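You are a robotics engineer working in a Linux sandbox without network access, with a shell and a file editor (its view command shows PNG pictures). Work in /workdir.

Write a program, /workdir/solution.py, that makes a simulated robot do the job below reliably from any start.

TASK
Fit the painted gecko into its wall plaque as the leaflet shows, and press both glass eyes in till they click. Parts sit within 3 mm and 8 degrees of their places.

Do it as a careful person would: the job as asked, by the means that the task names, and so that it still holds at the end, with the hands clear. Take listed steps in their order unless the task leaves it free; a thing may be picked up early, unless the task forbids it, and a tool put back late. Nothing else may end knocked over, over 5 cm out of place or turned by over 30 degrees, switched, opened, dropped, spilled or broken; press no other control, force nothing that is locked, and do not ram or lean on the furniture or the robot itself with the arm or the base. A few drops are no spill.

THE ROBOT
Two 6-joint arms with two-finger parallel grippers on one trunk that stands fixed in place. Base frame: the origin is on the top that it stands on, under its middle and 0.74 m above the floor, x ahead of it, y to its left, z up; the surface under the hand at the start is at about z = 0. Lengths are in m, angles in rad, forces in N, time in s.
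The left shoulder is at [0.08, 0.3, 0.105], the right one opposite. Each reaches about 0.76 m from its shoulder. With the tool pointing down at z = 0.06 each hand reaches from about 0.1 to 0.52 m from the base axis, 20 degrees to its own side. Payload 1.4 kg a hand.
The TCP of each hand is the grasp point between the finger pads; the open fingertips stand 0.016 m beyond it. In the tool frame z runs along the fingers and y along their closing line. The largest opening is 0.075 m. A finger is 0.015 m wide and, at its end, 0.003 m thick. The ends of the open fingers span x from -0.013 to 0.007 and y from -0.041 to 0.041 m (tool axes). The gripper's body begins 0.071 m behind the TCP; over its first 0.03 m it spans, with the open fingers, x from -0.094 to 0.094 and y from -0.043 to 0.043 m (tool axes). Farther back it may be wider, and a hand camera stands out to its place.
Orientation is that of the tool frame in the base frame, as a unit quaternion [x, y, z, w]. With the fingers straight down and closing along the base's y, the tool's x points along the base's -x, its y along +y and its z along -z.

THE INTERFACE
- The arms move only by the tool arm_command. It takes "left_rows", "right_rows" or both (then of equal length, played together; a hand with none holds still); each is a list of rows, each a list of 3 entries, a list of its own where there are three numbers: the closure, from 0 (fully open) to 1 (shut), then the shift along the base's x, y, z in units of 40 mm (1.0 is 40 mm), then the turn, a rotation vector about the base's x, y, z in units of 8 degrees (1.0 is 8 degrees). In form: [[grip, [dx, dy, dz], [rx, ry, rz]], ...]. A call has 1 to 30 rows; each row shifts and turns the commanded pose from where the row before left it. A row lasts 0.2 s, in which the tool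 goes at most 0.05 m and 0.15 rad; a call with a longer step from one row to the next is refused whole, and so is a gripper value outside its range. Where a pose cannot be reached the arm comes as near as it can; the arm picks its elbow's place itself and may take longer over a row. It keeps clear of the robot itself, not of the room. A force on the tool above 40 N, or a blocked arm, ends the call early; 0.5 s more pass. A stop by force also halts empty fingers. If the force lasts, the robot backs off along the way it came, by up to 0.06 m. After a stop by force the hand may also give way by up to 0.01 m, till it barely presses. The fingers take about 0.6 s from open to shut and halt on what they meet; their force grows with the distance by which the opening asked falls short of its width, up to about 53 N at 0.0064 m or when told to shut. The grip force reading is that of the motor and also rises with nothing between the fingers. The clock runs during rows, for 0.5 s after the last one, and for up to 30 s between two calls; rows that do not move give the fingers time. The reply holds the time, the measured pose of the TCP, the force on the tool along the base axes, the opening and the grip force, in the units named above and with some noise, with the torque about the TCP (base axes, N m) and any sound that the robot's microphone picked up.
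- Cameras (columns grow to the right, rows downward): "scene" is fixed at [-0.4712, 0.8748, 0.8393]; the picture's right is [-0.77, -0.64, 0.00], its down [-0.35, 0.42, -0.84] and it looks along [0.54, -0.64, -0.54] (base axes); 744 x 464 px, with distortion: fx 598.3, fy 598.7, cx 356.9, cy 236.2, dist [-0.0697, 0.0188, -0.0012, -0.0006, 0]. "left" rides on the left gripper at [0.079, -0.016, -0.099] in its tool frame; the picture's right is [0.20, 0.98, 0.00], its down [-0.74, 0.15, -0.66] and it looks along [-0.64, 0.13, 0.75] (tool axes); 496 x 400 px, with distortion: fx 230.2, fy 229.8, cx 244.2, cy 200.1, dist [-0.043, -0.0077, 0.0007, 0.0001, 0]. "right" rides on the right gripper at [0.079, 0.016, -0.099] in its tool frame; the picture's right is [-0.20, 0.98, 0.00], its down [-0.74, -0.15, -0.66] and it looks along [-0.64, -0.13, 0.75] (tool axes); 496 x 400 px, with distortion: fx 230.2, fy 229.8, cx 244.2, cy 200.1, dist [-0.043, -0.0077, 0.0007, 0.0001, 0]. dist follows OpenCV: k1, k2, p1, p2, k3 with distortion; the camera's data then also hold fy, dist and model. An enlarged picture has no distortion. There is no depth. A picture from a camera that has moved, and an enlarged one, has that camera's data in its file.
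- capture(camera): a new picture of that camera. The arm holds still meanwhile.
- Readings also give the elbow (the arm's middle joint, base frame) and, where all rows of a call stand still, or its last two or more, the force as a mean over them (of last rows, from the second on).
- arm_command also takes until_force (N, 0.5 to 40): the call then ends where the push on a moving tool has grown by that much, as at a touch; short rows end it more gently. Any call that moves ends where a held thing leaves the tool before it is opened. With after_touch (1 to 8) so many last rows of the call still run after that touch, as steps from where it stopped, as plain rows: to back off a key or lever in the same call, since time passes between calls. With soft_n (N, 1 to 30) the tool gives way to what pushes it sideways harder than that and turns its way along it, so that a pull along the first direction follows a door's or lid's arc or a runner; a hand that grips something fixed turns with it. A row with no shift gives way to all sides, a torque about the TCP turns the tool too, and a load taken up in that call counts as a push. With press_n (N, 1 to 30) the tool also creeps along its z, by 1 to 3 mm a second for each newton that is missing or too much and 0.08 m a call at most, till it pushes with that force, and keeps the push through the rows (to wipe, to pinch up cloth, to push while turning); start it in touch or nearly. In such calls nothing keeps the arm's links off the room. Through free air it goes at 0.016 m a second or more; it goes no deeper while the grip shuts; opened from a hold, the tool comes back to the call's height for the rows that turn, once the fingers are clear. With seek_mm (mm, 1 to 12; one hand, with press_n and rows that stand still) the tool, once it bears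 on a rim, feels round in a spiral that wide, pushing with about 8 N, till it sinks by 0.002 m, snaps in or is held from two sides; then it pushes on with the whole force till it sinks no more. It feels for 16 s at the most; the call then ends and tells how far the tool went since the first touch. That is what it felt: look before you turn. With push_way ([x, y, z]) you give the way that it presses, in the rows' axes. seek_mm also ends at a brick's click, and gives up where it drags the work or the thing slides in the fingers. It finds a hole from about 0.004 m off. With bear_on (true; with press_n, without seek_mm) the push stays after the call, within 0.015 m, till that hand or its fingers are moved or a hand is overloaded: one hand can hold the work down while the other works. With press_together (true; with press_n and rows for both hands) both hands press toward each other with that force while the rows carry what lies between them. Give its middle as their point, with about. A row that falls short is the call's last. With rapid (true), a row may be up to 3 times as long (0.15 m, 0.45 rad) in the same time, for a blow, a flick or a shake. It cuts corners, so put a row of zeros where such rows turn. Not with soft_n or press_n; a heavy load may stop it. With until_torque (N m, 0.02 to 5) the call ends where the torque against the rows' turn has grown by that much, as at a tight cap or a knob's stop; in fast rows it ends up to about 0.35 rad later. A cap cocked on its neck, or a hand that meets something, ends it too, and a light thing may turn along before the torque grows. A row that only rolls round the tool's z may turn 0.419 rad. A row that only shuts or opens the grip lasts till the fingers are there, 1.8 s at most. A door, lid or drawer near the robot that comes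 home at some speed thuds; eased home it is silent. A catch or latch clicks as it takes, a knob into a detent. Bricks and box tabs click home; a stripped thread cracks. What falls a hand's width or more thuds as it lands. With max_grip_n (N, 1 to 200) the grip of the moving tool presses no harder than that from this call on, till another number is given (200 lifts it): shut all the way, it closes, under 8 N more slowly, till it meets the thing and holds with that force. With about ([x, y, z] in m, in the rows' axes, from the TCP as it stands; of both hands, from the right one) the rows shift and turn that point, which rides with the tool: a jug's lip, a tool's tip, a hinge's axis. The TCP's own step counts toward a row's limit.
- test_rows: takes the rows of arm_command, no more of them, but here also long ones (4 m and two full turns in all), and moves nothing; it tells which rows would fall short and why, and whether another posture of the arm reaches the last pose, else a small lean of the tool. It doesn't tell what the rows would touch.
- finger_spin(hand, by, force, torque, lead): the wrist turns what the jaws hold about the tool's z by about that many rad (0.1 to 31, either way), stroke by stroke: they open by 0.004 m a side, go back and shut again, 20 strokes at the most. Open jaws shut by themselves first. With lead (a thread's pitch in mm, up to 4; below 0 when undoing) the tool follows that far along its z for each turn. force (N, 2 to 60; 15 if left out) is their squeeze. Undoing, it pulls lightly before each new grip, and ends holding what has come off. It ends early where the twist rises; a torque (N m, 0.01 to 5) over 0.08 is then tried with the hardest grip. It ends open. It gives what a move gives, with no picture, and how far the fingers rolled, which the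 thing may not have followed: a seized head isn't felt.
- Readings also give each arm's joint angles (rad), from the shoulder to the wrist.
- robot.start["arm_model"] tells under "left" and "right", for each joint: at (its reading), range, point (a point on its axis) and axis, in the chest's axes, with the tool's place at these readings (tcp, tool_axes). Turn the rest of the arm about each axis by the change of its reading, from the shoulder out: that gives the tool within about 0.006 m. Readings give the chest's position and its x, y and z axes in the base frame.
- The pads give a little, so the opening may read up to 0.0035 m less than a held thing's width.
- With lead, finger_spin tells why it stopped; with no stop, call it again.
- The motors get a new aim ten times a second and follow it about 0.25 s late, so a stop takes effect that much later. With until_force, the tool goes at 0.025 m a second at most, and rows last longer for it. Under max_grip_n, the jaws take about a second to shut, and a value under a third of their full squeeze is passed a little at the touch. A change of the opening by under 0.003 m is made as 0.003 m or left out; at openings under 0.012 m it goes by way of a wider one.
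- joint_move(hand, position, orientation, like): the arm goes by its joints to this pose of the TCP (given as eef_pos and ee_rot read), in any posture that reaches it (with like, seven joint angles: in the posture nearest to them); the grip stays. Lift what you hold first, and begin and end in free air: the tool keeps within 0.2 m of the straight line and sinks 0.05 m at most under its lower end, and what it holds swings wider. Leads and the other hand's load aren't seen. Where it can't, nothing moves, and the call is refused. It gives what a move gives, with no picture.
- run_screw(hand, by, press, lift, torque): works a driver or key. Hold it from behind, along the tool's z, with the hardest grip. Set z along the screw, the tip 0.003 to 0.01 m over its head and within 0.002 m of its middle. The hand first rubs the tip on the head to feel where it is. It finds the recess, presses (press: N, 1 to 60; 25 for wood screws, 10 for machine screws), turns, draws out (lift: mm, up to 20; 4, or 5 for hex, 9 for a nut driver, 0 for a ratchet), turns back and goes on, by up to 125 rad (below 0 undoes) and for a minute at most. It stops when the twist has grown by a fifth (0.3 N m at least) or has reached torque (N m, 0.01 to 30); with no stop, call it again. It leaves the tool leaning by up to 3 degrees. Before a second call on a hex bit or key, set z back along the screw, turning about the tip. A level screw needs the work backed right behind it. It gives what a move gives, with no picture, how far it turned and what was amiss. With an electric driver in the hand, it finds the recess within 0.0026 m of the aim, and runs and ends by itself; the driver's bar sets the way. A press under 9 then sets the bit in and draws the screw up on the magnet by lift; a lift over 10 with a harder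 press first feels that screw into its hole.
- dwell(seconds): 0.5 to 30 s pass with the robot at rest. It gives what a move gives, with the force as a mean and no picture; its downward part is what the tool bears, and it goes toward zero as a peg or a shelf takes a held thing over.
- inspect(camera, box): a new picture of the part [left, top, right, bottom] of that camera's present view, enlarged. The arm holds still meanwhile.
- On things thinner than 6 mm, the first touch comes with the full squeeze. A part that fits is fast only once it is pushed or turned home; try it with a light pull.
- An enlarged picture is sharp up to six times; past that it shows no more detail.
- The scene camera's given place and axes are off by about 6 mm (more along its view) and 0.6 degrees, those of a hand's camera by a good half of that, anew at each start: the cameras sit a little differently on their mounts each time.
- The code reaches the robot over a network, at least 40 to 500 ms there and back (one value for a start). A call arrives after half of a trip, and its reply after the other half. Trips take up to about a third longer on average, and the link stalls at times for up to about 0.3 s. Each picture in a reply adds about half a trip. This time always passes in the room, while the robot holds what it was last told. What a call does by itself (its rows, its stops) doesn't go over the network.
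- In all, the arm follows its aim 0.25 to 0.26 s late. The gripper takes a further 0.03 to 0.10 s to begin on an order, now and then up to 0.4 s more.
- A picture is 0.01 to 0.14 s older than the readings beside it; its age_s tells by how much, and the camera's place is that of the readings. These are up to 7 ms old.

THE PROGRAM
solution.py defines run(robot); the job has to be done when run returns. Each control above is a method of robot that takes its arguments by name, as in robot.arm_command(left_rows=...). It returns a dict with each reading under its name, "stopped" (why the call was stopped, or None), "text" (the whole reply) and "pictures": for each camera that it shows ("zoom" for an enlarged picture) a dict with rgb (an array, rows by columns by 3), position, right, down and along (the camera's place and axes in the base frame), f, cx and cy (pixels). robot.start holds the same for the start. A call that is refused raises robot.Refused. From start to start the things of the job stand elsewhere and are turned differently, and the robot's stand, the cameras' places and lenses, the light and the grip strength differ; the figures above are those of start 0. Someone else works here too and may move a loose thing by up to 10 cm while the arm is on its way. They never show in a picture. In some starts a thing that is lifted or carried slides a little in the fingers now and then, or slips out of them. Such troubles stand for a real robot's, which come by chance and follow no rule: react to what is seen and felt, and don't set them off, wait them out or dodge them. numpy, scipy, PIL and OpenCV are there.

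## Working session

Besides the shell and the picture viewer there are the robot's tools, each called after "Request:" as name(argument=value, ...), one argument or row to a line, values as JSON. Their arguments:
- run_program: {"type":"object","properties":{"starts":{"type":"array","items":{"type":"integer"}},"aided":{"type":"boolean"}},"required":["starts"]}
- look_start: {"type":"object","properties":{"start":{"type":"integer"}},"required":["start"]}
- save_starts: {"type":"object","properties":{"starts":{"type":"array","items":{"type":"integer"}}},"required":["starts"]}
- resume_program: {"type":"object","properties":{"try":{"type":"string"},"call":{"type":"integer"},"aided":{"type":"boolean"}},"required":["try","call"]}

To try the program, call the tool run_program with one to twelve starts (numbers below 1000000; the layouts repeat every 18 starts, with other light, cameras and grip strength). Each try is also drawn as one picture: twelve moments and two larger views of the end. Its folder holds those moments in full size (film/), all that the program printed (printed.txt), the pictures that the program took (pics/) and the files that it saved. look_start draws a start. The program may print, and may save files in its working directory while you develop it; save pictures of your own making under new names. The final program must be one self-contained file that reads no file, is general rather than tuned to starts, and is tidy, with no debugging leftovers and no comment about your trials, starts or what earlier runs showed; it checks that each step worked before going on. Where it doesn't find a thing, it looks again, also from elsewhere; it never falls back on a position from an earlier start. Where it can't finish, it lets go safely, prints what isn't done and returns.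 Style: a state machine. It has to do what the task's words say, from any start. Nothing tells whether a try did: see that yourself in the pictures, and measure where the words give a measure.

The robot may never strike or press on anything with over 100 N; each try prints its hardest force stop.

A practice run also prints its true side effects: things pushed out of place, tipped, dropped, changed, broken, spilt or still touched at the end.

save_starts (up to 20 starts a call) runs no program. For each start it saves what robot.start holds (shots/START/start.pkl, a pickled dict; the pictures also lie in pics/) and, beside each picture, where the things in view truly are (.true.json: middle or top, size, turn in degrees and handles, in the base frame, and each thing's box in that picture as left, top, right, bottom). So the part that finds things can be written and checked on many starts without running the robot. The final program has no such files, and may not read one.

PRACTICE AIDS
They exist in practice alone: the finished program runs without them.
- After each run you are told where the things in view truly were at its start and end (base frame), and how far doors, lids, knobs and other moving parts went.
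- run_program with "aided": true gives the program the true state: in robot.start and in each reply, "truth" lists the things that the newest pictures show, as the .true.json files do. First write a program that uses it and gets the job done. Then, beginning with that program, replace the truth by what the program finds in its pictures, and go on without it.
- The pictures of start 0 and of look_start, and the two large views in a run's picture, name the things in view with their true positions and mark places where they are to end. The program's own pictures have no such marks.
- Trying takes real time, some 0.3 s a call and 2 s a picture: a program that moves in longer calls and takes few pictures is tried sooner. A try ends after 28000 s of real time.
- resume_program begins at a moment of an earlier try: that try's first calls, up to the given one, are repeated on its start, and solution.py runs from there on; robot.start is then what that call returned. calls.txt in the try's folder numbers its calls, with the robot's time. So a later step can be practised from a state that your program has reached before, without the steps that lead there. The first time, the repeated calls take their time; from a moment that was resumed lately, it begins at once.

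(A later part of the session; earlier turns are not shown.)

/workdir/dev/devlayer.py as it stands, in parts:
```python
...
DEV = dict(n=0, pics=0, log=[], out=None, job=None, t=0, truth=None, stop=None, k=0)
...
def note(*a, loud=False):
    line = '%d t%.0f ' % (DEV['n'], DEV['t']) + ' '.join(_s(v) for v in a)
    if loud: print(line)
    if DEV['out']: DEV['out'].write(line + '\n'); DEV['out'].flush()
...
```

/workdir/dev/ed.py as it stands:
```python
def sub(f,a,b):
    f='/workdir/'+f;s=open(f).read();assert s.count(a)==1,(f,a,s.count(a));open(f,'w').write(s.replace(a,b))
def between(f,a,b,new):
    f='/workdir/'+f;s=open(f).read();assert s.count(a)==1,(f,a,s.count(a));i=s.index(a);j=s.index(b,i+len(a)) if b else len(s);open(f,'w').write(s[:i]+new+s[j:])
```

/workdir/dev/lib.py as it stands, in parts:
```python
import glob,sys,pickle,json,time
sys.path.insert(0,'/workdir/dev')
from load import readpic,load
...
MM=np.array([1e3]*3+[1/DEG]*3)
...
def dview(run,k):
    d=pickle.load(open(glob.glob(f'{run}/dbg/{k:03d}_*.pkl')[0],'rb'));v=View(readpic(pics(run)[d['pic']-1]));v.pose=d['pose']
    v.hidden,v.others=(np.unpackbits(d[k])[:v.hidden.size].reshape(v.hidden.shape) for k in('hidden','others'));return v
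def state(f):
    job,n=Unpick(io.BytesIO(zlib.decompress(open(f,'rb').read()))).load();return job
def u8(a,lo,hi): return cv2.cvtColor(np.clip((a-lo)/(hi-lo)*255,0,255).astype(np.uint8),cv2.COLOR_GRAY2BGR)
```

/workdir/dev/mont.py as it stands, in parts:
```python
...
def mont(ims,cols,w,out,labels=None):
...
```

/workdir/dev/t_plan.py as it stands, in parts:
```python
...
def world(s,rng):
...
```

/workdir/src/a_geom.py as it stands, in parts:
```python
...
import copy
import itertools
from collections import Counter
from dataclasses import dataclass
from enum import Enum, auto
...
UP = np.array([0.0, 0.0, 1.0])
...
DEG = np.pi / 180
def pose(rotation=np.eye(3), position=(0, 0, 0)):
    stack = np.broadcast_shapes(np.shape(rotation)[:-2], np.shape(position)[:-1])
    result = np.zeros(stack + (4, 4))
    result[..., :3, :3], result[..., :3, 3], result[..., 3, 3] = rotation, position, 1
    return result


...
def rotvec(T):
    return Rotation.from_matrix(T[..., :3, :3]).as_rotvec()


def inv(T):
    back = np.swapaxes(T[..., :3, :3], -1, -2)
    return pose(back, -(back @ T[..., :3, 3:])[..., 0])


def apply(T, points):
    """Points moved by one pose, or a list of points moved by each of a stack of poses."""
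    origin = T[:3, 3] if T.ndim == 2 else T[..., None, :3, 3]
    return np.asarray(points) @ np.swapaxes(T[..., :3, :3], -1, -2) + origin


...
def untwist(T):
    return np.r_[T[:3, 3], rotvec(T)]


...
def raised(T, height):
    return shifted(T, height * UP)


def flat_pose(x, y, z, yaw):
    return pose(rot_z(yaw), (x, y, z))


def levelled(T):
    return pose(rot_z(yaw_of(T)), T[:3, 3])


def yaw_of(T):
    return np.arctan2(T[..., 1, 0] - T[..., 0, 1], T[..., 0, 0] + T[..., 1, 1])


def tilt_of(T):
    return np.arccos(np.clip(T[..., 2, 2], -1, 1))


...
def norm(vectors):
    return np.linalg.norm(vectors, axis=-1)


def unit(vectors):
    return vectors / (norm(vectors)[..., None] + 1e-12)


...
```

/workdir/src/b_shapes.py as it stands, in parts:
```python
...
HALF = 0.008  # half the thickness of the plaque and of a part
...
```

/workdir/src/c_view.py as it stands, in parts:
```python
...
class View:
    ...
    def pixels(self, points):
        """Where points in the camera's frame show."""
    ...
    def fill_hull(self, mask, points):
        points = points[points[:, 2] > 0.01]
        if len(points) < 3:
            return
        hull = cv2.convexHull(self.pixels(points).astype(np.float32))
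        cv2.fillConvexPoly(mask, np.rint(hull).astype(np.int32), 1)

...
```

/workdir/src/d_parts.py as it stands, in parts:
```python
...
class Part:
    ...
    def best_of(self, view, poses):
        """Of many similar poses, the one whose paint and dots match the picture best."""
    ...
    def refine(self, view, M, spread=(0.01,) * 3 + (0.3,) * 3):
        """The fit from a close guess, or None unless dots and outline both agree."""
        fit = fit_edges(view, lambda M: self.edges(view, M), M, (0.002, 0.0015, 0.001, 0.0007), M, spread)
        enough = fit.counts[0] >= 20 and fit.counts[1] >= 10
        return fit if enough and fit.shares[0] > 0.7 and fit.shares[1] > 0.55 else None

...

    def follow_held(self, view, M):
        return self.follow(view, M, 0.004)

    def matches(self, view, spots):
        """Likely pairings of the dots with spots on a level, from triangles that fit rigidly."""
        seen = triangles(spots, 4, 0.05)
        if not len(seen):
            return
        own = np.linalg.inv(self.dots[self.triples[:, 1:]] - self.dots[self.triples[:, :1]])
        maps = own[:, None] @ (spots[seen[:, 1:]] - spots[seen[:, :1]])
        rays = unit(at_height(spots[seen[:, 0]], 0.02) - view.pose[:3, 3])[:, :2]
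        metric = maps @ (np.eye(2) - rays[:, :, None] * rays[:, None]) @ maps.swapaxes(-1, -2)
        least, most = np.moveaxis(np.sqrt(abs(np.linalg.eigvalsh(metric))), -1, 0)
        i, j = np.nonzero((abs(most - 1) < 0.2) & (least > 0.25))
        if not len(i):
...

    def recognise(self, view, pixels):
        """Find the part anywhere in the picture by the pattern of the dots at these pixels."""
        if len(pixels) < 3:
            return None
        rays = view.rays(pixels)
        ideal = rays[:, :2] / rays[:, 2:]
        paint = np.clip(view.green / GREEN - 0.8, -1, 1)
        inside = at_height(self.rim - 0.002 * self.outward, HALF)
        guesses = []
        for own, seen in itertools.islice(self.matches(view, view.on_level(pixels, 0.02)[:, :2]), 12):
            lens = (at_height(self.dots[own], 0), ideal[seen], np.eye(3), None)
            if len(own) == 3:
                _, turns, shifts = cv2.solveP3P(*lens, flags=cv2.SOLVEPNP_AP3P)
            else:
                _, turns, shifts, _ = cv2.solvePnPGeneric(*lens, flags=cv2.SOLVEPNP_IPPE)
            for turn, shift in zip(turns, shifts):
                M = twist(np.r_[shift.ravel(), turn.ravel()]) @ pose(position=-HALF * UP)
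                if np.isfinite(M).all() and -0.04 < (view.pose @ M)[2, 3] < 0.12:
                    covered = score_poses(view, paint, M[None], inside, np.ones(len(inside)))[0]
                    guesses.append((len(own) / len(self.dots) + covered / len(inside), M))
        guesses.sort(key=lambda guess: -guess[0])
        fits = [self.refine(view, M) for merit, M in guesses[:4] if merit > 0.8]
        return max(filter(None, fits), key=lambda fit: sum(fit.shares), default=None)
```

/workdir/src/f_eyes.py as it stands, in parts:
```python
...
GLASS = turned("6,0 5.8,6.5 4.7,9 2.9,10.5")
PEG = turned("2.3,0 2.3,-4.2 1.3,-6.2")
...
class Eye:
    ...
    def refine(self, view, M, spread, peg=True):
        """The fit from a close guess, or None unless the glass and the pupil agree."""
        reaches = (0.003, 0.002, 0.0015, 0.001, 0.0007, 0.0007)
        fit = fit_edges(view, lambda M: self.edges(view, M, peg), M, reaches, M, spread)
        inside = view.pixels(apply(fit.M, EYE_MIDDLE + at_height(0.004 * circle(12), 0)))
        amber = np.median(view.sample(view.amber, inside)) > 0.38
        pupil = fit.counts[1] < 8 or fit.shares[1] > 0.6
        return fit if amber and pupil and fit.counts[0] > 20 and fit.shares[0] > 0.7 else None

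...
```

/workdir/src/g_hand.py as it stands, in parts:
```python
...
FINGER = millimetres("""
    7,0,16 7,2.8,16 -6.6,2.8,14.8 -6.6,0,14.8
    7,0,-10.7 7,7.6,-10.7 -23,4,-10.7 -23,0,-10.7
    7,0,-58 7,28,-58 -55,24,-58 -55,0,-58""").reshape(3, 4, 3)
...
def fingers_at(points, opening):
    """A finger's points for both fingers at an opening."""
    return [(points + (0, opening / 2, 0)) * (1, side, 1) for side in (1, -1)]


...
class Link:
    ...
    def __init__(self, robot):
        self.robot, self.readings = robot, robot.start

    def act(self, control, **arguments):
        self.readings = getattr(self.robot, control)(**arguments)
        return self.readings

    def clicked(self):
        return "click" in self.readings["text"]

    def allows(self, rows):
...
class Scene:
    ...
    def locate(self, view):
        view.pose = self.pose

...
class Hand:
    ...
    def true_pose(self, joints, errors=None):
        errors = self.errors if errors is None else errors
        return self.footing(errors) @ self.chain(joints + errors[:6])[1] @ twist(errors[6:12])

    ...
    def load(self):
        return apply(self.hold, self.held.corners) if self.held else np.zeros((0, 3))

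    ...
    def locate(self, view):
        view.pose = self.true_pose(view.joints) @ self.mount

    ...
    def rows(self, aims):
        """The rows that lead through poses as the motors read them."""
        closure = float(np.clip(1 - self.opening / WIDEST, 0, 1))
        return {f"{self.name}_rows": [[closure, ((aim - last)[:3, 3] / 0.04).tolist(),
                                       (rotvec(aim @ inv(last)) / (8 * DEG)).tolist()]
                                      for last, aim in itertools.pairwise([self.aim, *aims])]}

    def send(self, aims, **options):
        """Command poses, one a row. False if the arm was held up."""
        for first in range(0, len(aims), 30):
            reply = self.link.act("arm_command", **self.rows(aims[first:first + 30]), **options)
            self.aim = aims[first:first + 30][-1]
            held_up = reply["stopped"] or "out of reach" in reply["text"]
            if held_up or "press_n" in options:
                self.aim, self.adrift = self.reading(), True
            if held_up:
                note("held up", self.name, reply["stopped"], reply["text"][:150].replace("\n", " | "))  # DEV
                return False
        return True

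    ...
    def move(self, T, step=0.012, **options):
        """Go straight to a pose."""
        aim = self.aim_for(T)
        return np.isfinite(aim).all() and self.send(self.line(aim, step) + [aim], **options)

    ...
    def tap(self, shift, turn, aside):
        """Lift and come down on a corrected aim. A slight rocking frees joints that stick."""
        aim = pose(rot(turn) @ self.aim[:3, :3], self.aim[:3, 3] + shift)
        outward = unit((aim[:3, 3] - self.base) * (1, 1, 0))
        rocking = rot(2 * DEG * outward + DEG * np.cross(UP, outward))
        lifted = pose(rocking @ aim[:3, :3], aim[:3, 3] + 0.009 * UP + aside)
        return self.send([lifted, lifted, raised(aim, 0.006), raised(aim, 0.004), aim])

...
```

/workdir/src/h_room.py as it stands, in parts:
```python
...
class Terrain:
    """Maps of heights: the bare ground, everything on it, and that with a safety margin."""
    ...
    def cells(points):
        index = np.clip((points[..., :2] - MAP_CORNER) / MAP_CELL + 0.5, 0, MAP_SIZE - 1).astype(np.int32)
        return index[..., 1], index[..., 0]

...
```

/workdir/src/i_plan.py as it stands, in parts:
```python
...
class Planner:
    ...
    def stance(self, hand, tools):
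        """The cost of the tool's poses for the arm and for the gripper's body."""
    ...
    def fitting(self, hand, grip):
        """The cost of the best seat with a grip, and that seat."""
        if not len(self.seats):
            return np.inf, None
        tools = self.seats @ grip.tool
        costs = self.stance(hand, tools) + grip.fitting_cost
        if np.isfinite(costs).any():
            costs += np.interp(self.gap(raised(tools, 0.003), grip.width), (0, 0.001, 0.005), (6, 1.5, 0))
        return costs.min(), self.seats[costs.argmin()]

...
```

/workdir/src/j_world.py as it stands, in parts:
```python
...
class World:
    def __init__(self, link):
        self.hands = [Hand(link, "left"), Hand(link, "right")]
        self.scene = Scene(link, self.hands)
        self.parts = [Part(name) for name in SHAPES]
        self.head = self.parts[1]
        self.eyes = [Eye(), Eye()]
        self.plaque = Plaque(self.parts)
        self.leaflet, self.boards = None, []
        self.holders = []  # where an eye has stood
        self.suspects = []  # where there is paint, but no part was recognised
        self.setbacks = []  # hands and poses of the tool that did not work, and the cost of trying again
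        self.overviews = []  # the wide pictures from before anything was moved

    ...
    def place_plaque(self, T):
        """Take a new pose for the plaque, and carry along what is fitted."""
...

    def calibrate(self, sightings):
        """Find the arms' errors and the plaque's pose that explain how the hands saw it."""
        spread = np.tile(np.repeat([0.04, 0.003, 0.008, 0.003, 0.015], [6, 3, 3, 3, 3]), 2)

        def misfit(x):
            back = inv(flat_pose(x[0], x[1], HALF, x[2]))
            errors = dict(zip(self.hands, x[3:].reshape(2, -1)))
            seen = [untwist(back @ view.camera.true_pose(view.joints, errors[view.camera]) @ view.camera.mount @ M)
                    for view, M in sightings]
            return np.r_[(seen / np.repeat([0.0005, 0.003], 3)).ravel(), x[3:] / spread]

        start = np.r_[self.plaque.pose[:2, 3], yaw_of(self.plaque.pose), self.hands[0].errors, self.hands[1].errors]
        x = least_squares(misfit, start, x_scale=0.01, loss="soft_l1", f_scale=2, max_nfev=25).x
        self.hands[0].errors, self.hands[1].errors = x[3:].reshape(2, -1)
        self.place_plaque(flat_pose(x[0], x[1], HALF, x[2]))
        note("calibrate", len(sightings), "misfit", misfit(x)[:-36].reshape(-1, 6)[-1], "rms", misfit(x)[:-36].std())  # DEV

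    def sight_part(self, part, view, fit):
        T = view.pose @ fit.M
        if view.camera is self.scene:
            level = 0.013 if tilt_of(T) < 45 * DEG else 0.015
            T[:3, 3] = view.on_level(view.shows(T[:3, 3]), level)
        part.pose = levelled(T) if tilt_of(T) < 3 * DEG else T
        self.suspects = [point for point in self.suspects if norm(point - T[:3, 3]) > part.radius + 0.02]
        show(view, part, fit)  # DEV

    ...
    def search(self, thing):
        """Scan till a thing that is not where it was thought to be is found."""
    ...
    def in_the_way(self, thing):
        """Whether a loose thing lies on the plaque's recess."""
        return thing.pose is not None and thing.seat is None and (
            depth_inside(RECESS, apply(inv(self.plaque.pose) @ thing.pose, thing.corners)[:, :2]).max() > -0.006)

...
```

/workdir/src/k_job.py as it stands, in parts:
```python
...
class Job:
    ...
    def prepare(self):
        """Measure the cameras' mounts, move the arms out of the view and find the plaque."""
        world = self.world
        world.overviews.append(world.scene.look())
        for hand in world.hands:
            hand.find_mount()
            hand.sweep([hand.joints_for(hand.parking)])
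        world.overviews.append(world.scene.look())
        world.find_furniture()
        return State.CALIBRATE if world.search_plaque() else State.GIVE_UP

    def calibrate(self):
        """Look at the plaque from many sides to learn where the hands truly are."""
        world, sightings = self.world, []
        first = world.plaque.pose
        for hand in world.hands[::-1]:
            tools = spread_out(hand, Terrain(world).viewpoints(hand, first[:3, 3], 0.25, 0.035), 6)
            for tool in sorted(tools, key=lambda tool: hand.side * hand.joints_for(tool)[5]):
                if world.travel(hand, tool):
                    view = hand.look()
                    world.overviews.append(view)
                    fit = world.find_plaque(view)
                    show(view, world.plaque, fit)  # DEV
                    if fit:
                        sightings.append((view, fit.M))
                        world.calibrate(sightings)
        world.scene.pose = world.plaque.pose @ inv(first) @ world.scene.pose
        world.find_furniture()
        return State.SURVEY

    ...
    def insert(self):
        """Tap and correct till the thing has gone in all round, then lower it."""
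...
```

```bash
cd /workdir; grep -h -A3 "seek" runs/008_start*/log.txt | cut -c1-260 | head -12; python3 - <<'E'
import pickle
for run in('008_start1','008_start4'):
    for r in pickle.load(open(f'runs/{run}/log.pkl','rb')):
        if 'seek_mm' in r['kw']: print([l for l in r['reply']['text'].split('\n') if not l.startswith(('left_','right_','chest'))],[k for k in r['reply'] if not k.startswith(('left_','right_'))])
E
cat > /tmp/e5.py <<'E'
import sys;sys.path.insert(0,'/workdir/dev')
from ed import *
G='src/g_hand.py';W='src/j_world.py';K='src/k_job.py';F='src/f_eyes.py';D='src/d_parts.py';P='src/i_plan.py'
sub('src/a_geom.py',"    return np.r_[T[:3, 3], rotvec(T)]","    return np.concatenate([T[..., :3, 3], rotvec(T)], -1)")
sub(G,'''        self.robot, self.readings = robot, robot.start
''','''        self.robot, self.readings = robot, robot.start
        self.clicked = False  # whether something has been heard to snap home
''')
sub(G,'''        self.readings = getattr(self.robot, control)(**arguments)
        return self.readings

    def clicked(self):
        return "click" in self.readings["text"]
''','''        self.readings = getattr(self.robot, control)(**arguments)
        self.clicked |= bool(re.search(r"heard:.*(snap|click)", self.readings["text"]))
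''')
sub(G,'''            reply = self.link.act("arm_command", **self.rows(aims[first:first + 30]), **options)
            self.aim = aims[first:first + 30][-1]
''','''            self.link.act("arm_command", **self.rows(aims[first:first + 30]), **options)
            reply, self.aim = self.link.readings, aims[first:first + 30][-1]
''')
sub(G,"aim[:3, 3] + 0.009 * UP + aside)\n        return self.send([lifted, lifted, raised(aim, 0.006), raised(aim, 0.004), aim])","aim[:3, 3] + 0.011 * UP + aside)\n        return self.send([lifted, lifted, raised(aim, 0.007), raised(aim, 0.004), aim])")
sub('src/a_geom.py',"import itertools\n","import itertools\nimport re\n")
open('/workdir/'+G,'a').write('''

class Calibration:
    """Finds the arms' errors from how the hands see the unmoved plaque and parts that lie flat."""

    spread = np.tile(np.repeat([0.04, 0.003, 0.008, 0.003, 0.015], [6, 3, 3, 3, 3]), 2)
    plaque_weights = 1 / np.repeat([0.0005, 0.003], 3)
    part_weights = np.array([0, 0, 1 / 0.0008, 1 / 0.012, 1 / 0.012, 0])

    def __init__(self, hands, plaque):
        self.hands, self.plaque = hands, plaque
        self.sightings = {hand: [] for hand in hands}

    def add(self, view, M, flat=None):
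        """Take in a sighting of the plaque, or of a part that must have a flat pose."""
        self.sightings[view.camera].append((view.joints, M, pose() if flat is None else flat, flat is None))
        start = np.r_[self.plaque[:2, 3], yaw_of(self.plaque), self.hands[0].errors, self.hands[1].errors]
        x = least_squares(self.misfit, start, x_scale=0.01, loss="soft_l1", f_scale=2, max_nfev=20).x
        note("calibrate before", self.misfit(start)[36:].std(), "after", self.misfit(x)[36:].std())  # DEV
        self.plaque = flat_pose(x[0], x[1], HALF, x[2])
        self.hands[0].errors, self.hands[1].errors = x[3:].reshape(2, -1)
        view.camera.locate(view)

    def misfit(self, x):
        misfits = [x[3:] / self.spread]
        for hand, errors in zip(self.hands, x[3:].reshape(2, -1)):
            if self.sightings[hand]:
                joints, M, known, is_plaque = map(np.array, zip(*self.sightings[hand]))
                known[is_plaque] = flat_pose(x[0], x[1], HALF, x[2])
                off = untwist(inv(known) @ hand.true_pose(joints, errors) @ hand.mount @ M)
                misfits.append((off * np.where(is_plaque[:, None], self.plaque_weights, self.part_weights)).ravel())
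        return np.concatenate(misfits)
''')
between(W,"    def calibrate(self","    def sight_part","")
sub(W,"        self.leaflet, self.boards = None, []\n","        self.calibration = None\n        self.leaflet, self.boards = None, []\n")
sub(W,'''        part.pose = levelled(T) if tilt_of(T) < 3 * DEG else T
''','''        elif tilt_of(T) < 2 * DEG and not self.in_the_way(part):
            level = Terrain(self).ground[Terrain.cells(T[:3, 3])] + HALF
            if abs(T[2, 3] - level) < 0.005:
                self.calibration.add(view, fit.M, flat_pose(*T[:2, 3], level, yaw_of(T)))
                T = view.pose @ fit.M
        part.pose = levelled(T) if tilt_of(T) < 3 * DEG else T
''')
sub(K,'''        world, sightings = self.world, []
        first = world.plaque.pose
''','''        world = self.world
        first = world.plaque.pose
        world.calibration = Calibration(world.hands, first)
''')
sub(K,'''                        sightings.append((view, fit.M))
                        world.calibrate(sightings)
''','''                        world.calibration.add(view, fit.M)
                        world.place_plaque(world.calibration.plaque)
''')
sub(D,'''        enough = fit.counts[0] >= 20 and fit.counts[1] >= 10
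        return fit if enough and fit.shares[0] > 0.7 and fit.shares[1] > 0.55 else None''','''        dots, outline = fit.shares
        both = fit.counts[0] >= 20 and fit.counts[1] >= 10 and dots > 0.7 and outline > 0.55
        return fit if both or fit.counts[0] >= 44 and dots > 0.92 else None''')
sub(D,"or None unless dots and outline both agree.","or None unless dots and outline, or many dots, agree.")
sub(P,'''        costs = self.stance(hand, tools) + grip.fitting_cost
''','''        costs = self.stance(hand, tools) + grip.fitting_cost
        costs += np.interp(norm(tools[:, :3, 3] - hand.base), (0.4, 0.47, 0.54), (0, 0.8, 4))  # a long arm is unsteady
''')
E
python3 /tmp/e5.py
cat > dev/t_held.py <<'E'
from lib import *
run='runs/011_start1'
ims=[]
for k,st in((50,'0168_CARRY'),(51,'0168_CARRY'),(66,'0230_CARRY'),(67,'0230_CARRY'),(69,'0230_CARRY'),(73,'0230_CARRY'),(79,'0230_CARRY'),(61,'0207_CARRY')):
    job=state(f'{run}/state/{st}.pkl');h=job.hand;v=dview(run,k);v.hidden=np.zeros_like(v.hidden)
    for finger in fingers_at(FINGER,.011):
        for piece in(finger[:2],finger[1:]): v.fill_hull(v.hidden,apply(inv(h.mount),piece.reshape(-1,3)))
    size=2*int(.006*v.focal[0]+.5)+1;v.hidden=cv2.dilate(v.hidden,np.ones((size,size),np.uint8))
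    M=inv(h.mount)@(h.hold if k!=61 else inv(job.move.grip.tool));f=job.thing.follow_held(v,M)
    im=v.rgb[:,:,::-1].astype(np.uint8).copy();im=np.clip(255*(im/255)**.6,0,255).astype(np.uint8)
    if f:
        print(k,untwist(inv(M)@f.M)*MM,f.counts,np.round(f.shares,2))
        for P in(GLASS,PEG): cv2.polylines(im,[np.rint(cv2.convexHull(v.pixels(apply(f.M,P)).astype(np.float32))*8).astype(np.int32)],True,(255,0,0),1,cv2.LINE_AA,3)
    else: print(k,None)
    c=v.pixels(M[:3,3]).astype(int);ims+=[np.vstack([im[c[1]-70:c[1]+90,c[0]-70:c[0]+70],u8(v.amber,0,.7)[c[1]-70:c[1]+90,c[0]-70:c[0]+70]])]
mont(ims,8,200,'v/a.png')
E
cat > /tmp/e6.py <<'E'
import sys;sys.path.insert(0,'/workdir/dev')
from ed import *
F='src/f_eyes.py'
between(F,"    def follow_held(","    def recognise(",'''    def follow_held(self, view, M):
        """The fit between the pads. The picture does not tell its distance, which is kept."""
        ray = unit(inv(M)[:3, 3] * (1, 0, 1))
        stiffness = np.diag(1 / np.array([0.003, 0.0002, 0.003, 0.01, 0.002 + 0.06 * max(ray[2], 0) ** 2, 0.001]) ** 2)
        stiffness[:3, :3] += np.outer(ray, ray) / 0.00005 ** 2
        slips = [M @ pose(position=np.cross(ray, (0, slip, 0))) for slip in (-0.006, -0.003, 0.003, 0.006)]
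        return self.refine(view, M, stiffness) or self.best_of(view, [(slip, stiffness) for slip in slips])

    def follow_seated(self, view, socket):
        """The fit with the peg in a socket, at any depth."""
        spread = (0.00002, 0.00002, 0.005, 0.002, 0.002, 0.001)
        return self.best_of(view, [(socket @ pose(position=z * UP), spread, False) for z in (0, 0.002, 0.004)])

''')
sub(F,"        return fit if amber and pupil and fit.counts[0] > 20 and fit.shares[0] > 0.7 else None","        return fit if amber and pupil and fit.counts[0] > 12 and fit.count > 25 and fit.shares[0] > 0.7 else None")
E
python3 /tmp/e6.py; python3 dev/t_held.py
```

```text
86 t136 seek time_s: 135.8
left_eef_pos: [0.3205, 0.0184, 0.0384]
left_ee_rot: [0.703, 0.701, -0.07, 0.102]
left_force: [-5.1, 3.2, 8.7]
['time_s: 135.8', "left joints allow a turn about the tool's z of: [1.222, -2.967]", 'the left tool went since the first touch: [-0.0006, 0.0002, -0.0022]'] ['stopped', 'text', 'time_s', "left joints allow a turn about the tool's z of", 'the left tool went since the first touch', 'chest position', 'chest axes', 'truth']
50 [ 0.087  0.507 -0.604 -0.552  0.266  0.   ] [np.int64(19), np.int64(0), np.int64(21)] [0.95 0.   1.  ]
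51 [ 0.089  0.452 -0.815  0.032 -0.068 -0.   ] [np.int64(17), np.int64(0), np.int64(21)] [1. 0. 1.]
66 [ 0.067 -0.494 -1.225 -1.224  0.09  -0.   ] [np.int64(19), np.int64(0), np.int64(23)] [0.89 0.   1.  ]
67 None
69 [ 0.038 -0.467 -1.201 -0.729  0.004 -0.   ] [np.int64(17), np.int64(0), np.int64(22)] [0.76 0.   1.  ]
73 [ 0.042 -0.447 -1.217 -0.77  -0.007 -0.   ] [np.int64(16), np.int64(0), np.int64(22)] [0.81 0.   0.95]
79 [ 0.038 -0.386 -1.135 -0.321  0.01  -0.   ] [np.int64(16), np.int64(0), np.int64(22)] [1.   0.   0.91]
61 [ 0.02   0.062 -0.696  1.09   0.049 -0.001] [np.int64(18), np.int64(0), np.int64(23)] [0.72 0.   1.  ]
```

View /workdir/v/a.png

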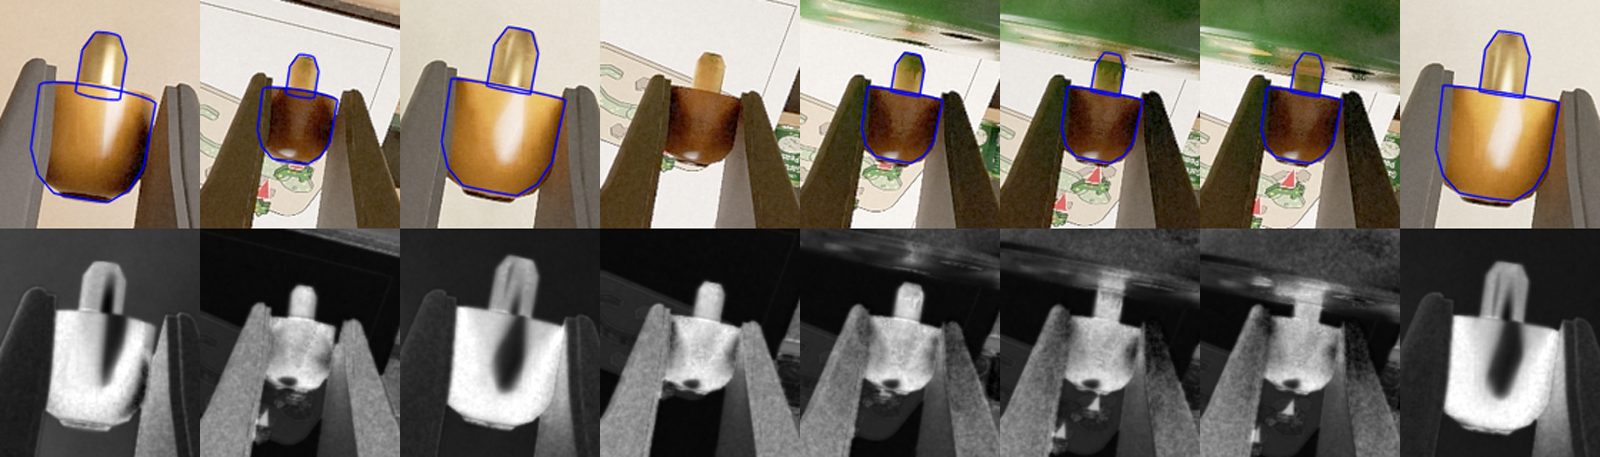

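```bash
cd /workdir; wc -l src/*.py dev/*.py; cat src/k_job.py
```

```text
   171 src/a_geom.py
   132 src/b_shapes.py
   184 src/c_view.py
   167 src/d_parts.py
   145 src/e_table.py
   121 src/f_eyes.py
   354 src/g_hand.py
    99 src/h_room.py
   194 src/i_plan.py
   310 src/j_world.py
   375 src/k_job.py
    23 dev/an1.py
    28 dev/an2.py
     9 dev/an3.py
    22 dev/an4.py
    13 dev/an5.py
    28 dev/an6.py
    13 dev/an7.py
    30 dev/an8.py
    70 dev/base0.py
    11 dev/build.py
    88 dev/devlayer.py
     4 dev/ed.py
    17 dev/exp1.py
    49 dev/exp2.py
    19 dev/exp3.py
    19 dev/exp4.py
    26 dev/fing1.py
    47 dev/fing2.py
    29 dev/gen_model.py
    60 dev/grasps.py
    28 dev/kin0.py
    16 dev/lay.py
    17 dev/lib.py
    12 dev/load.py
    29 dev/mk1.py
    60 dev/mk2.py
    26 dev/mk3.py
    19 dev/mk4.py
    39 dev/mk5.py
    40 dev/mk6.py
    12 dev/mont.py
     5 dev/q.py
    21 dev/t_eye.py
    16 dev/t_held.py
    18 dev/t_mount.py
     1 dev/t_names.py
    28 dev/t_parts.py
    40 dev/t_plan.py
    17 dev/t_table.py
     9 dev/x_eyes.py
    16 dev/x_self.py
     1 dev/x_stop.py
    28 dev/x_tap.py
  3355 total


# --------------------------------------------------------------------------------------
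# The job
# --------------------------------------------------------------------------------------

ENTRY = 0.006  # how far a part goes into the recess, and a peg into its hole
PATIENCE = 14  # attempts at one thing


class State(Enum):
    PREPARE = auto()
    CALIBRATE = auto()
    SURVEY = auto()
    CHOOSE = auto()
    SEARCH = auto()
    APPROACH = auto()
    GRASP = auto()
    CARRY = auto()
    ALIGN = auto()
    INSERT = auto()
    REGAIN = auto()
    SET_DOWN = auto()
    RELEASE = auto()
    CHECK = auto()
    PRESS = auto()
    VERIFY = auto()
    GIVE_UP = auto()
    DONE = auto()


class Job:
    """Each state is a method that does one step, checks it and gives the next state."""

    def __init__(self, robot):
        self.world = World(Link(robot))
        self.state = State.PREPARE
        self.thing, self.hand, self.move = None, None, None
        self.clearing = False  # whether the thing is only being taken out of another's way
        self.place = None  # where the thing is to go, in the plaque's frame
        self.target = None  # that place as the last picture showed it
        self.attempts = Counter()

    def run(self):
        while self.state is not State.DONE:
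            checkpoint(self)  # DEV
            self.state = getattr(self, self.state.name.lower())()

    def weary(self):
        """Count an attempt at the thing, and tell whether it is one too many."""
        self.attempts[self.thing] += 1
        return self.attempts[self.thing] > PATIENCE

    def planner(self):
        world, thing = self.world, self.thing
        if self.clearing:
            seats = np.zeros((0, 4, 4))
        elif thing in world.eyes:
            seats = world.head.pose @ pose(position=world.free_sockets())[:, None] @ yaws(36)
        else:
            seats = world.plaque.pose @ thing.place
        return Planner(world, thing, seats.reshape(-1, 4, 4))

    # Getting to know the table

    def prepare(self):
        """Measure the cameras' mounts, move the arms out of the view and find the plaque."""
        world = self.world
        world.overviews.append(world.scene.look())
        for hand in world.hands:
            hand.find_mount()
            hand.sweep([hand.joints_for(hand.parking)])
        world.overviews.append(world.scene.look())
        world.find_furniture()
        return State.CALIBRATE if world.search_plaque() else State.GIVE_UP

    def calibrate(self):
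        """Look at the plaque from many sides to learn where the hands truly are."""
        world = self.world
        first = world.plaque.pose
        world.calibration = Calibration(world.hands, first)
        for hand in world.hands[::-1]:
            tools = spread_out(hand, Terrain(world).viewpoints(hand, first[:3, 3], 0.25, 0.035), 6)
            for tool in sorted(tools, key=lambda tool: hand.side * hand.joints_for(tool)[5]):
                if world.travel(hand, tool):
                    view = hand.look()
                    world.overviews.append(view)
                    fit = world.find_plaque(view)
                    show(view, world.plaque, fit)  # DEV
                    if fit:
                        world.calibration.add(view, fit.M)
                        world.place_plaque(world.calibration.plaque)
        world.scene.pose = world.plaque.pose @ inv(first) @ world.scene.pose
        world.find_furniture()
        return State.SURVEY

    def survey(self):
        """Find the parts and the eyes, each hand on its own side."""
        world = self.world
        for hand in world.hands:
            for x, y in LOOKING_PLACES[:2]:
                for _ in world.visit(np.array([x, y * hand.side, 0]), 1, 0.27, [hand]):
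                    world.overviews.append(world.scan(hand))
        world.find_furniture()
        for thing in world.things():
            if thing.pose is None:
                world.search(thing)
        report(world)  # DEV
        return State.CHOOSE

    def choose(self):
        """Take the next thing in the leaflet's order, or first one that lies in its way."""
        world = self.world
        parts = [part for part in world.parts if part.seat is None]
        eyes = sorted((eye for eye in world.eyes if not eye.home),
                      key=lambda eye: (eye.seat is None, eye.pose is None or eye.standing()))
        if not parts + eyes:
            return State.VERIFY
        obstacles = [thing for thing in (parts + eyes)[1:] if parts and world.in_the_way(thing)]
        self.thing, self.clearing = (obstacles + parts + eyes)[0], bool(obstacles)
        if self.weary():
            return State.GIVE_UP
        if self.thing.pose is None:
            return State.SEARCH
        return State.APPROACH if self.thing.seat is None else State.PRESS

    def search(self):
        return State.CHOOSE if self.world.search(self.thing) else State.GIVE_UP

    # Taking a thing

    def approach(self):
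        """Plan, go near and look; plan anew until the hand is where the plan wants it."""
        world, looks, self.hand = self.world, 0, None
        for _ in range(40):
            move = self.move = self.planner().plan()
            note("plan", self.thing.name, move and describe(move))  # DEV
            if move is None or looks > 4:
                break
            hover = shifted(move.pick, HOVER * UP + 0.025 * move.pick[:3, 0] * (1, 1, 0))
            if move.hand.leeway(hover) < 0.03:
                hover = raised(move.pick, HOVER)
            if self.hand is move.hand and np.less(apart(move.hand.tool(), hover), (0.02, 0.15)).all():
                return State.GRASP
            move.hand.opening = WIDEST
            if world.travel(move.hand, hover, [move.pick]):
                self.hand, looks = move.hand, looks + 1
                if not world.measure(self.hand, self.thing):
                    break
        return State.SEARCH

    def grasp(self):
        """Look once more from close by, come down and shut the fingers."""
        world, thing, hand, move = self.world, self.thing, self.hand, self.move
        hand.opening = min(move.grip.width + 2 * move.gap, WIDEST)
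        before = thing.pose
        arrived = hand.move(raised(move.pick, 0.02))
        if not world.measure(hand, thing):
            note("second look failed")  # DEV
        pick = thing.pose @ inv(before) @ move.pick
        note("correction", untwist(inv(move.pick) @ pick) * MM)  # DEV
        if apart(pick, move.pick)[0] > 0.008 or apart(pick, move.pick)[1] > 0.2:
            hand.rise()
            return State.CHOOSE
        if arrived:
            hand.settle(raised(pick, 0.02), 0.0012)
            arrived = hand.nudge(-0.02 * UP, step=0.006) and hand.settle(pick, 0.0012, 3) < 0.005
        note("at pick", (hand.tool() - pick)[:3, 3] * 1e3, untwist(inv(pick) @ hand.tool()) * MM)  # DEV
        if arrived:
            miss = untwist(inv(hand.tool()) @ pick) * (1, 0, 1, 0, 1, 0)  # the pads take out the rest
            hand.hold = twist(miss) @ inv(move.grip.tool)
            hand.open_to(0)
            note("width", hand.width(), move.grip.width)  # DEV
            if -0.0055 < hand.width() - move.grip.width < 0.003:
                hand.held = thing
                hand.rise()
                world.measure_held(hand, 0.02)
                return State.CARRY
            hand.open_to(max(hand.width(), move.grip.width) + 2 * move.gap)
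        world.setbacks.append((hand, pick, 2))
        hand.rise()
        return State.CHOOSE

    def carry(self):
        """Bring the thing over its place or, if this grip cannot fit it, over a free spot."""
        hand = self.hand
        for _ in range(8):
            if hand.empty():
                return State.REGAIN
            grip = Grip(inv(hand.hold), self.move.grip.width, 0, self.move.grip.fitting_cost)
            move = self.move = self.planner().onward(hand, grip)
            note("onward", describe(move))  # DEV
            if not np.isfinite(move.cost):
                break
            tool = move.goal @ grip.tool
            if self.world.travel(hand, raised(tool, 0.03), [tool]):
                self.place = inv(self.world.plaque.pose) @ move.goal
                return State.ALIGN if move.final else State.SET_DOWN
        self.move.goal, self.move.final = hand.tool() @ hand.hold, False
        return State.SET_DOWN

    # Fitting it

    def offset(self):
        """The held thing's pose in the frame of its place, from one picture. None if either has strayed."""
        world, hand = self.world, self.hand
        if hand.empty():
            return None
        plaque = world.measure_plaque(hand, world.measure_held(hand, 0.035))
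        if plaque is None:
            return None
        self.target = plaque @ self.place
        offset = inv(self.target) @ self.thing.pose
        note("offset", untwist(offset) * MM, "F", hand.read("force"), "lag", (hand.aim - hand.reading())[:3, 3] * 1e3)  # DEV
        slipped = apart(inv(hand.hold), self.move.grip.tool)[1] > 8 * DEG
        return None if slipped or apart(self.target, self.move.goal)[0] > 0.012 else offset

    def correction(self, point):
        """The tool's shift and turn that set the held thing straight at a point over its place."""
        tool, goal = self.hand.tool(), self.target @ pose(position=point) @ inv(self.hand.hold)
        return goal[:3, 3] - tool[:3, 3], rotvec(goal @ inv(tool))

    def aside(self):
        """The way, in the plaque's frame, that leads off a part's fitted neighbours."""
        part, way = self.thing, np.zeros(3)
        for other in self.world.plaque.seated() if part in self.world.parts else ():
            gaps, _ = KDTree(apply(other.seat, at_height(other.rim, 0))[:, :2]).query(part.rim + part.place[:2, 3])
            way[:2] -= part.outward[gaps < 0.003].sum(0)
        return unit(way)

    def align(self):
        """Come down a little beside the neighbours, then move in just above the rim."""
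        aside = 0.003 * self.aside()
        for point in (aside + 0.019 * UP, aside + 0.009 * UP, 0.009 * UP):
            if self.offset() is None or not self.hand.nudge(*self.correction(point), step=0.004):
                return State.REGAIN
        return State.INSERT

    def insert(self):
        """Tap and correct till the thing has gone in all round, then lower it."""
        hand, offset = self.hand, self.offset()
        for tap in range(14):
            if offset is None or offset[2, 3] > 0.013:
                return State.REGAIN
            height = offset[2, 3]
            if apply(offset, self.thing.sole)[:, 2].max() < ENTRY - 0.0013:
                hand.nudge(-(height + 0.001) * UP, step=0.003)
                break
            shift, turn = self.correction(height * UP)
            sink = height - 0.002 if tap == 0 else 0.001 * (abs(height - ENTRY) > 0.0007)
            gain = 1.0 if tap < 2 else 0.6
            if not hand.tap(gain * shift - sink * UP, gain * turn, 0.0015 * self.target[:3, :3] @ self.aside()):
                return State.REGAIN
            offset = self.offset()
        note("TAPS", self.thing.name, tap, loud=True)  # DEV
        return State.RELEASE

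    def regain(self):
        """Back off after the thing has slipped or fallen, or the plaque has moved."""
        world, hand = self.world, self.hand
        note("REGAIN", self.thing.name, hand.width(), loud=True)  # DEV
        hand.rise(0.03)
        if hand.empty():
            self.thing.pose, hand.held = hand.tool() @ hand.hold, None
            hand.open_to(WIDEST)
            return State.SEARCH
        if self.weary():
            return State.GIVE_UP
        if world.measure_plaque(hand, world.measure_held(hand, 0.05)) is None and not world.search_plaque():
            return State.GIVE_UP
        return State.CARRY

    def lower(self, hand):
        """Bring what a hand holds straight down onto what is under it."""
        terrain = Terrain(self.world, without=hand.held)
        points = np.r_[hand.load(), finger_points(hand.width()), HOUSING]
        landing = raised(hand.tool(), -terrain.headroom(terrain.exact, hand.tool(), points) - 0.0015)
        if hand.nudge(landing[:3, 3] - hand.tool()[:3, 3], step=0.006):
            hand.settle(landing, 0.002, 2)

    def set_down(self):
        if self.hand.empty():
            return State.REGAIN
        self.world.measure_held(self.hand, 0.02)
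        self.hand.nudge(np.zeros(3), rotvec(self.move.goal @ inv(self.thing.pose)))
        self.lower(self.hand)
        return State.RELEASE

    def let_go(self, hand):
        hand.held.pose, hand.held = hand.tool() @ hand.hold, None
        hand.open_to(hand.width() + 0.009)
        hand.nudge(-0.012 * hand.tool()[:3, 2], step=0.006)
        hand.rise(0.035)
        hand.open_to(WIDEST)

    def release(self):
        world, thing = self.world, self.thing
        self.let_go(self.hand)
        if thing in world.eyes:
            thing.sightings = []
            if self.move.final:
                thing.seat = raised(inv(world.head.seat) @ self.place, 0.002)
                thing.pose = world.head.pose @ thing.seat
        return State.CHECK

    def check(self):
        """See where the thing has come to rest."""
        world = self.world
        found = world.check(self.thing, self.hand) if self.move.final else world.measure(self.hand, self.thing)
        if self.thing.seat is not None:
            world.setbacks = []
        return State.CHOOSE if found else State.SEARCH

    def press(self):
        """Push a seated eye home with the shut fingertips."""
        world, eye = self.world, self.thing
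        hand, tool = self.planner().pressing()
        hand.opening = 0
        if not world.travel(hand, raised(tool, 0.02), [tool]):
            return State.CHOOSE
        tool = inv(world.plaque.pose) @ tool
        for height in (0.008, 0.003):
            plaque = world.measure_plaque(hand, world.look(hand, apply(eye.pose, eye.corners), 0.045))
            if plaque is None or apart(plaque @ tool, hand.tool())[0] > 0.03:
                hand.rise()
                return State.CHOOSE if world.search_plaque() else State.GIVE_UP
            note("press offset", (hand.tool() - plaque @ tool)[:3, 3] * 1e3)  # DEV
            hand.nudge((raised(plaque @ tool, height) - hand.tool())[:3, 3], step=0.004)
        before = hand.tool()  # DEV
        hand.nudge(-0.005 * UP, step=0.002)
        note("touch", (hand.tool() - before)[:3, 3] * 1e3, hand.read("force"))  # DEV
        for force in (8, 16, 24, 30):
            hand.send([hand.aim] * 6, press_n=force, push_way=[0, 0, -1])
            note("pressed", force, (hand.tool() - before)[:3, 3] * 1e3, hand.read("force"), hand.link.readings["text"][:300].replace("\n", " | "))  # DEV
            if hand.link.clicked():
                break
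        hand.rise()
        hand.open_to(WIDEST)
        self.hand, self.move.final = hand, True
        return State.CHECK

    # Ending

    def verify(self):
        """Measure every thing once more, then take the hands away."""
        world = self.world
        hand = next(world.visit(world.plaque.pose[:3, 3], 1, 0.22), self.hand)
        for thing in world.things():
            hand = world.check(thing, hand)
            if hand is None:
                self.thing = thing
                return State.SEARCH
        if any(part.seat is None for part in world.parts) or not all(eye.home for eye in world.eyes):
            return State.CHOOSE
        for hand in world.hands:
            world.park(hand)
        print("The gecko is in its plaque and both eyes are pressed home.")
        return State.DONE

    def give_up(self):
        world = self.world
        for hand in world.hands:
            if hand.held:
                self.lower(hand)
                self.let_go(hand)
            world.park(hand)
        undone = [part.name for part in world.parts if part.seat is None]
        undone += [eye.name for eye in world.eyes if not eye.home]
        print("Stopped. Not fitted:", ", ".join(undone))
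        return State.DONE


def run(robot):
    return dev_run(robot)  # DEV
    Job(robot).run()
```

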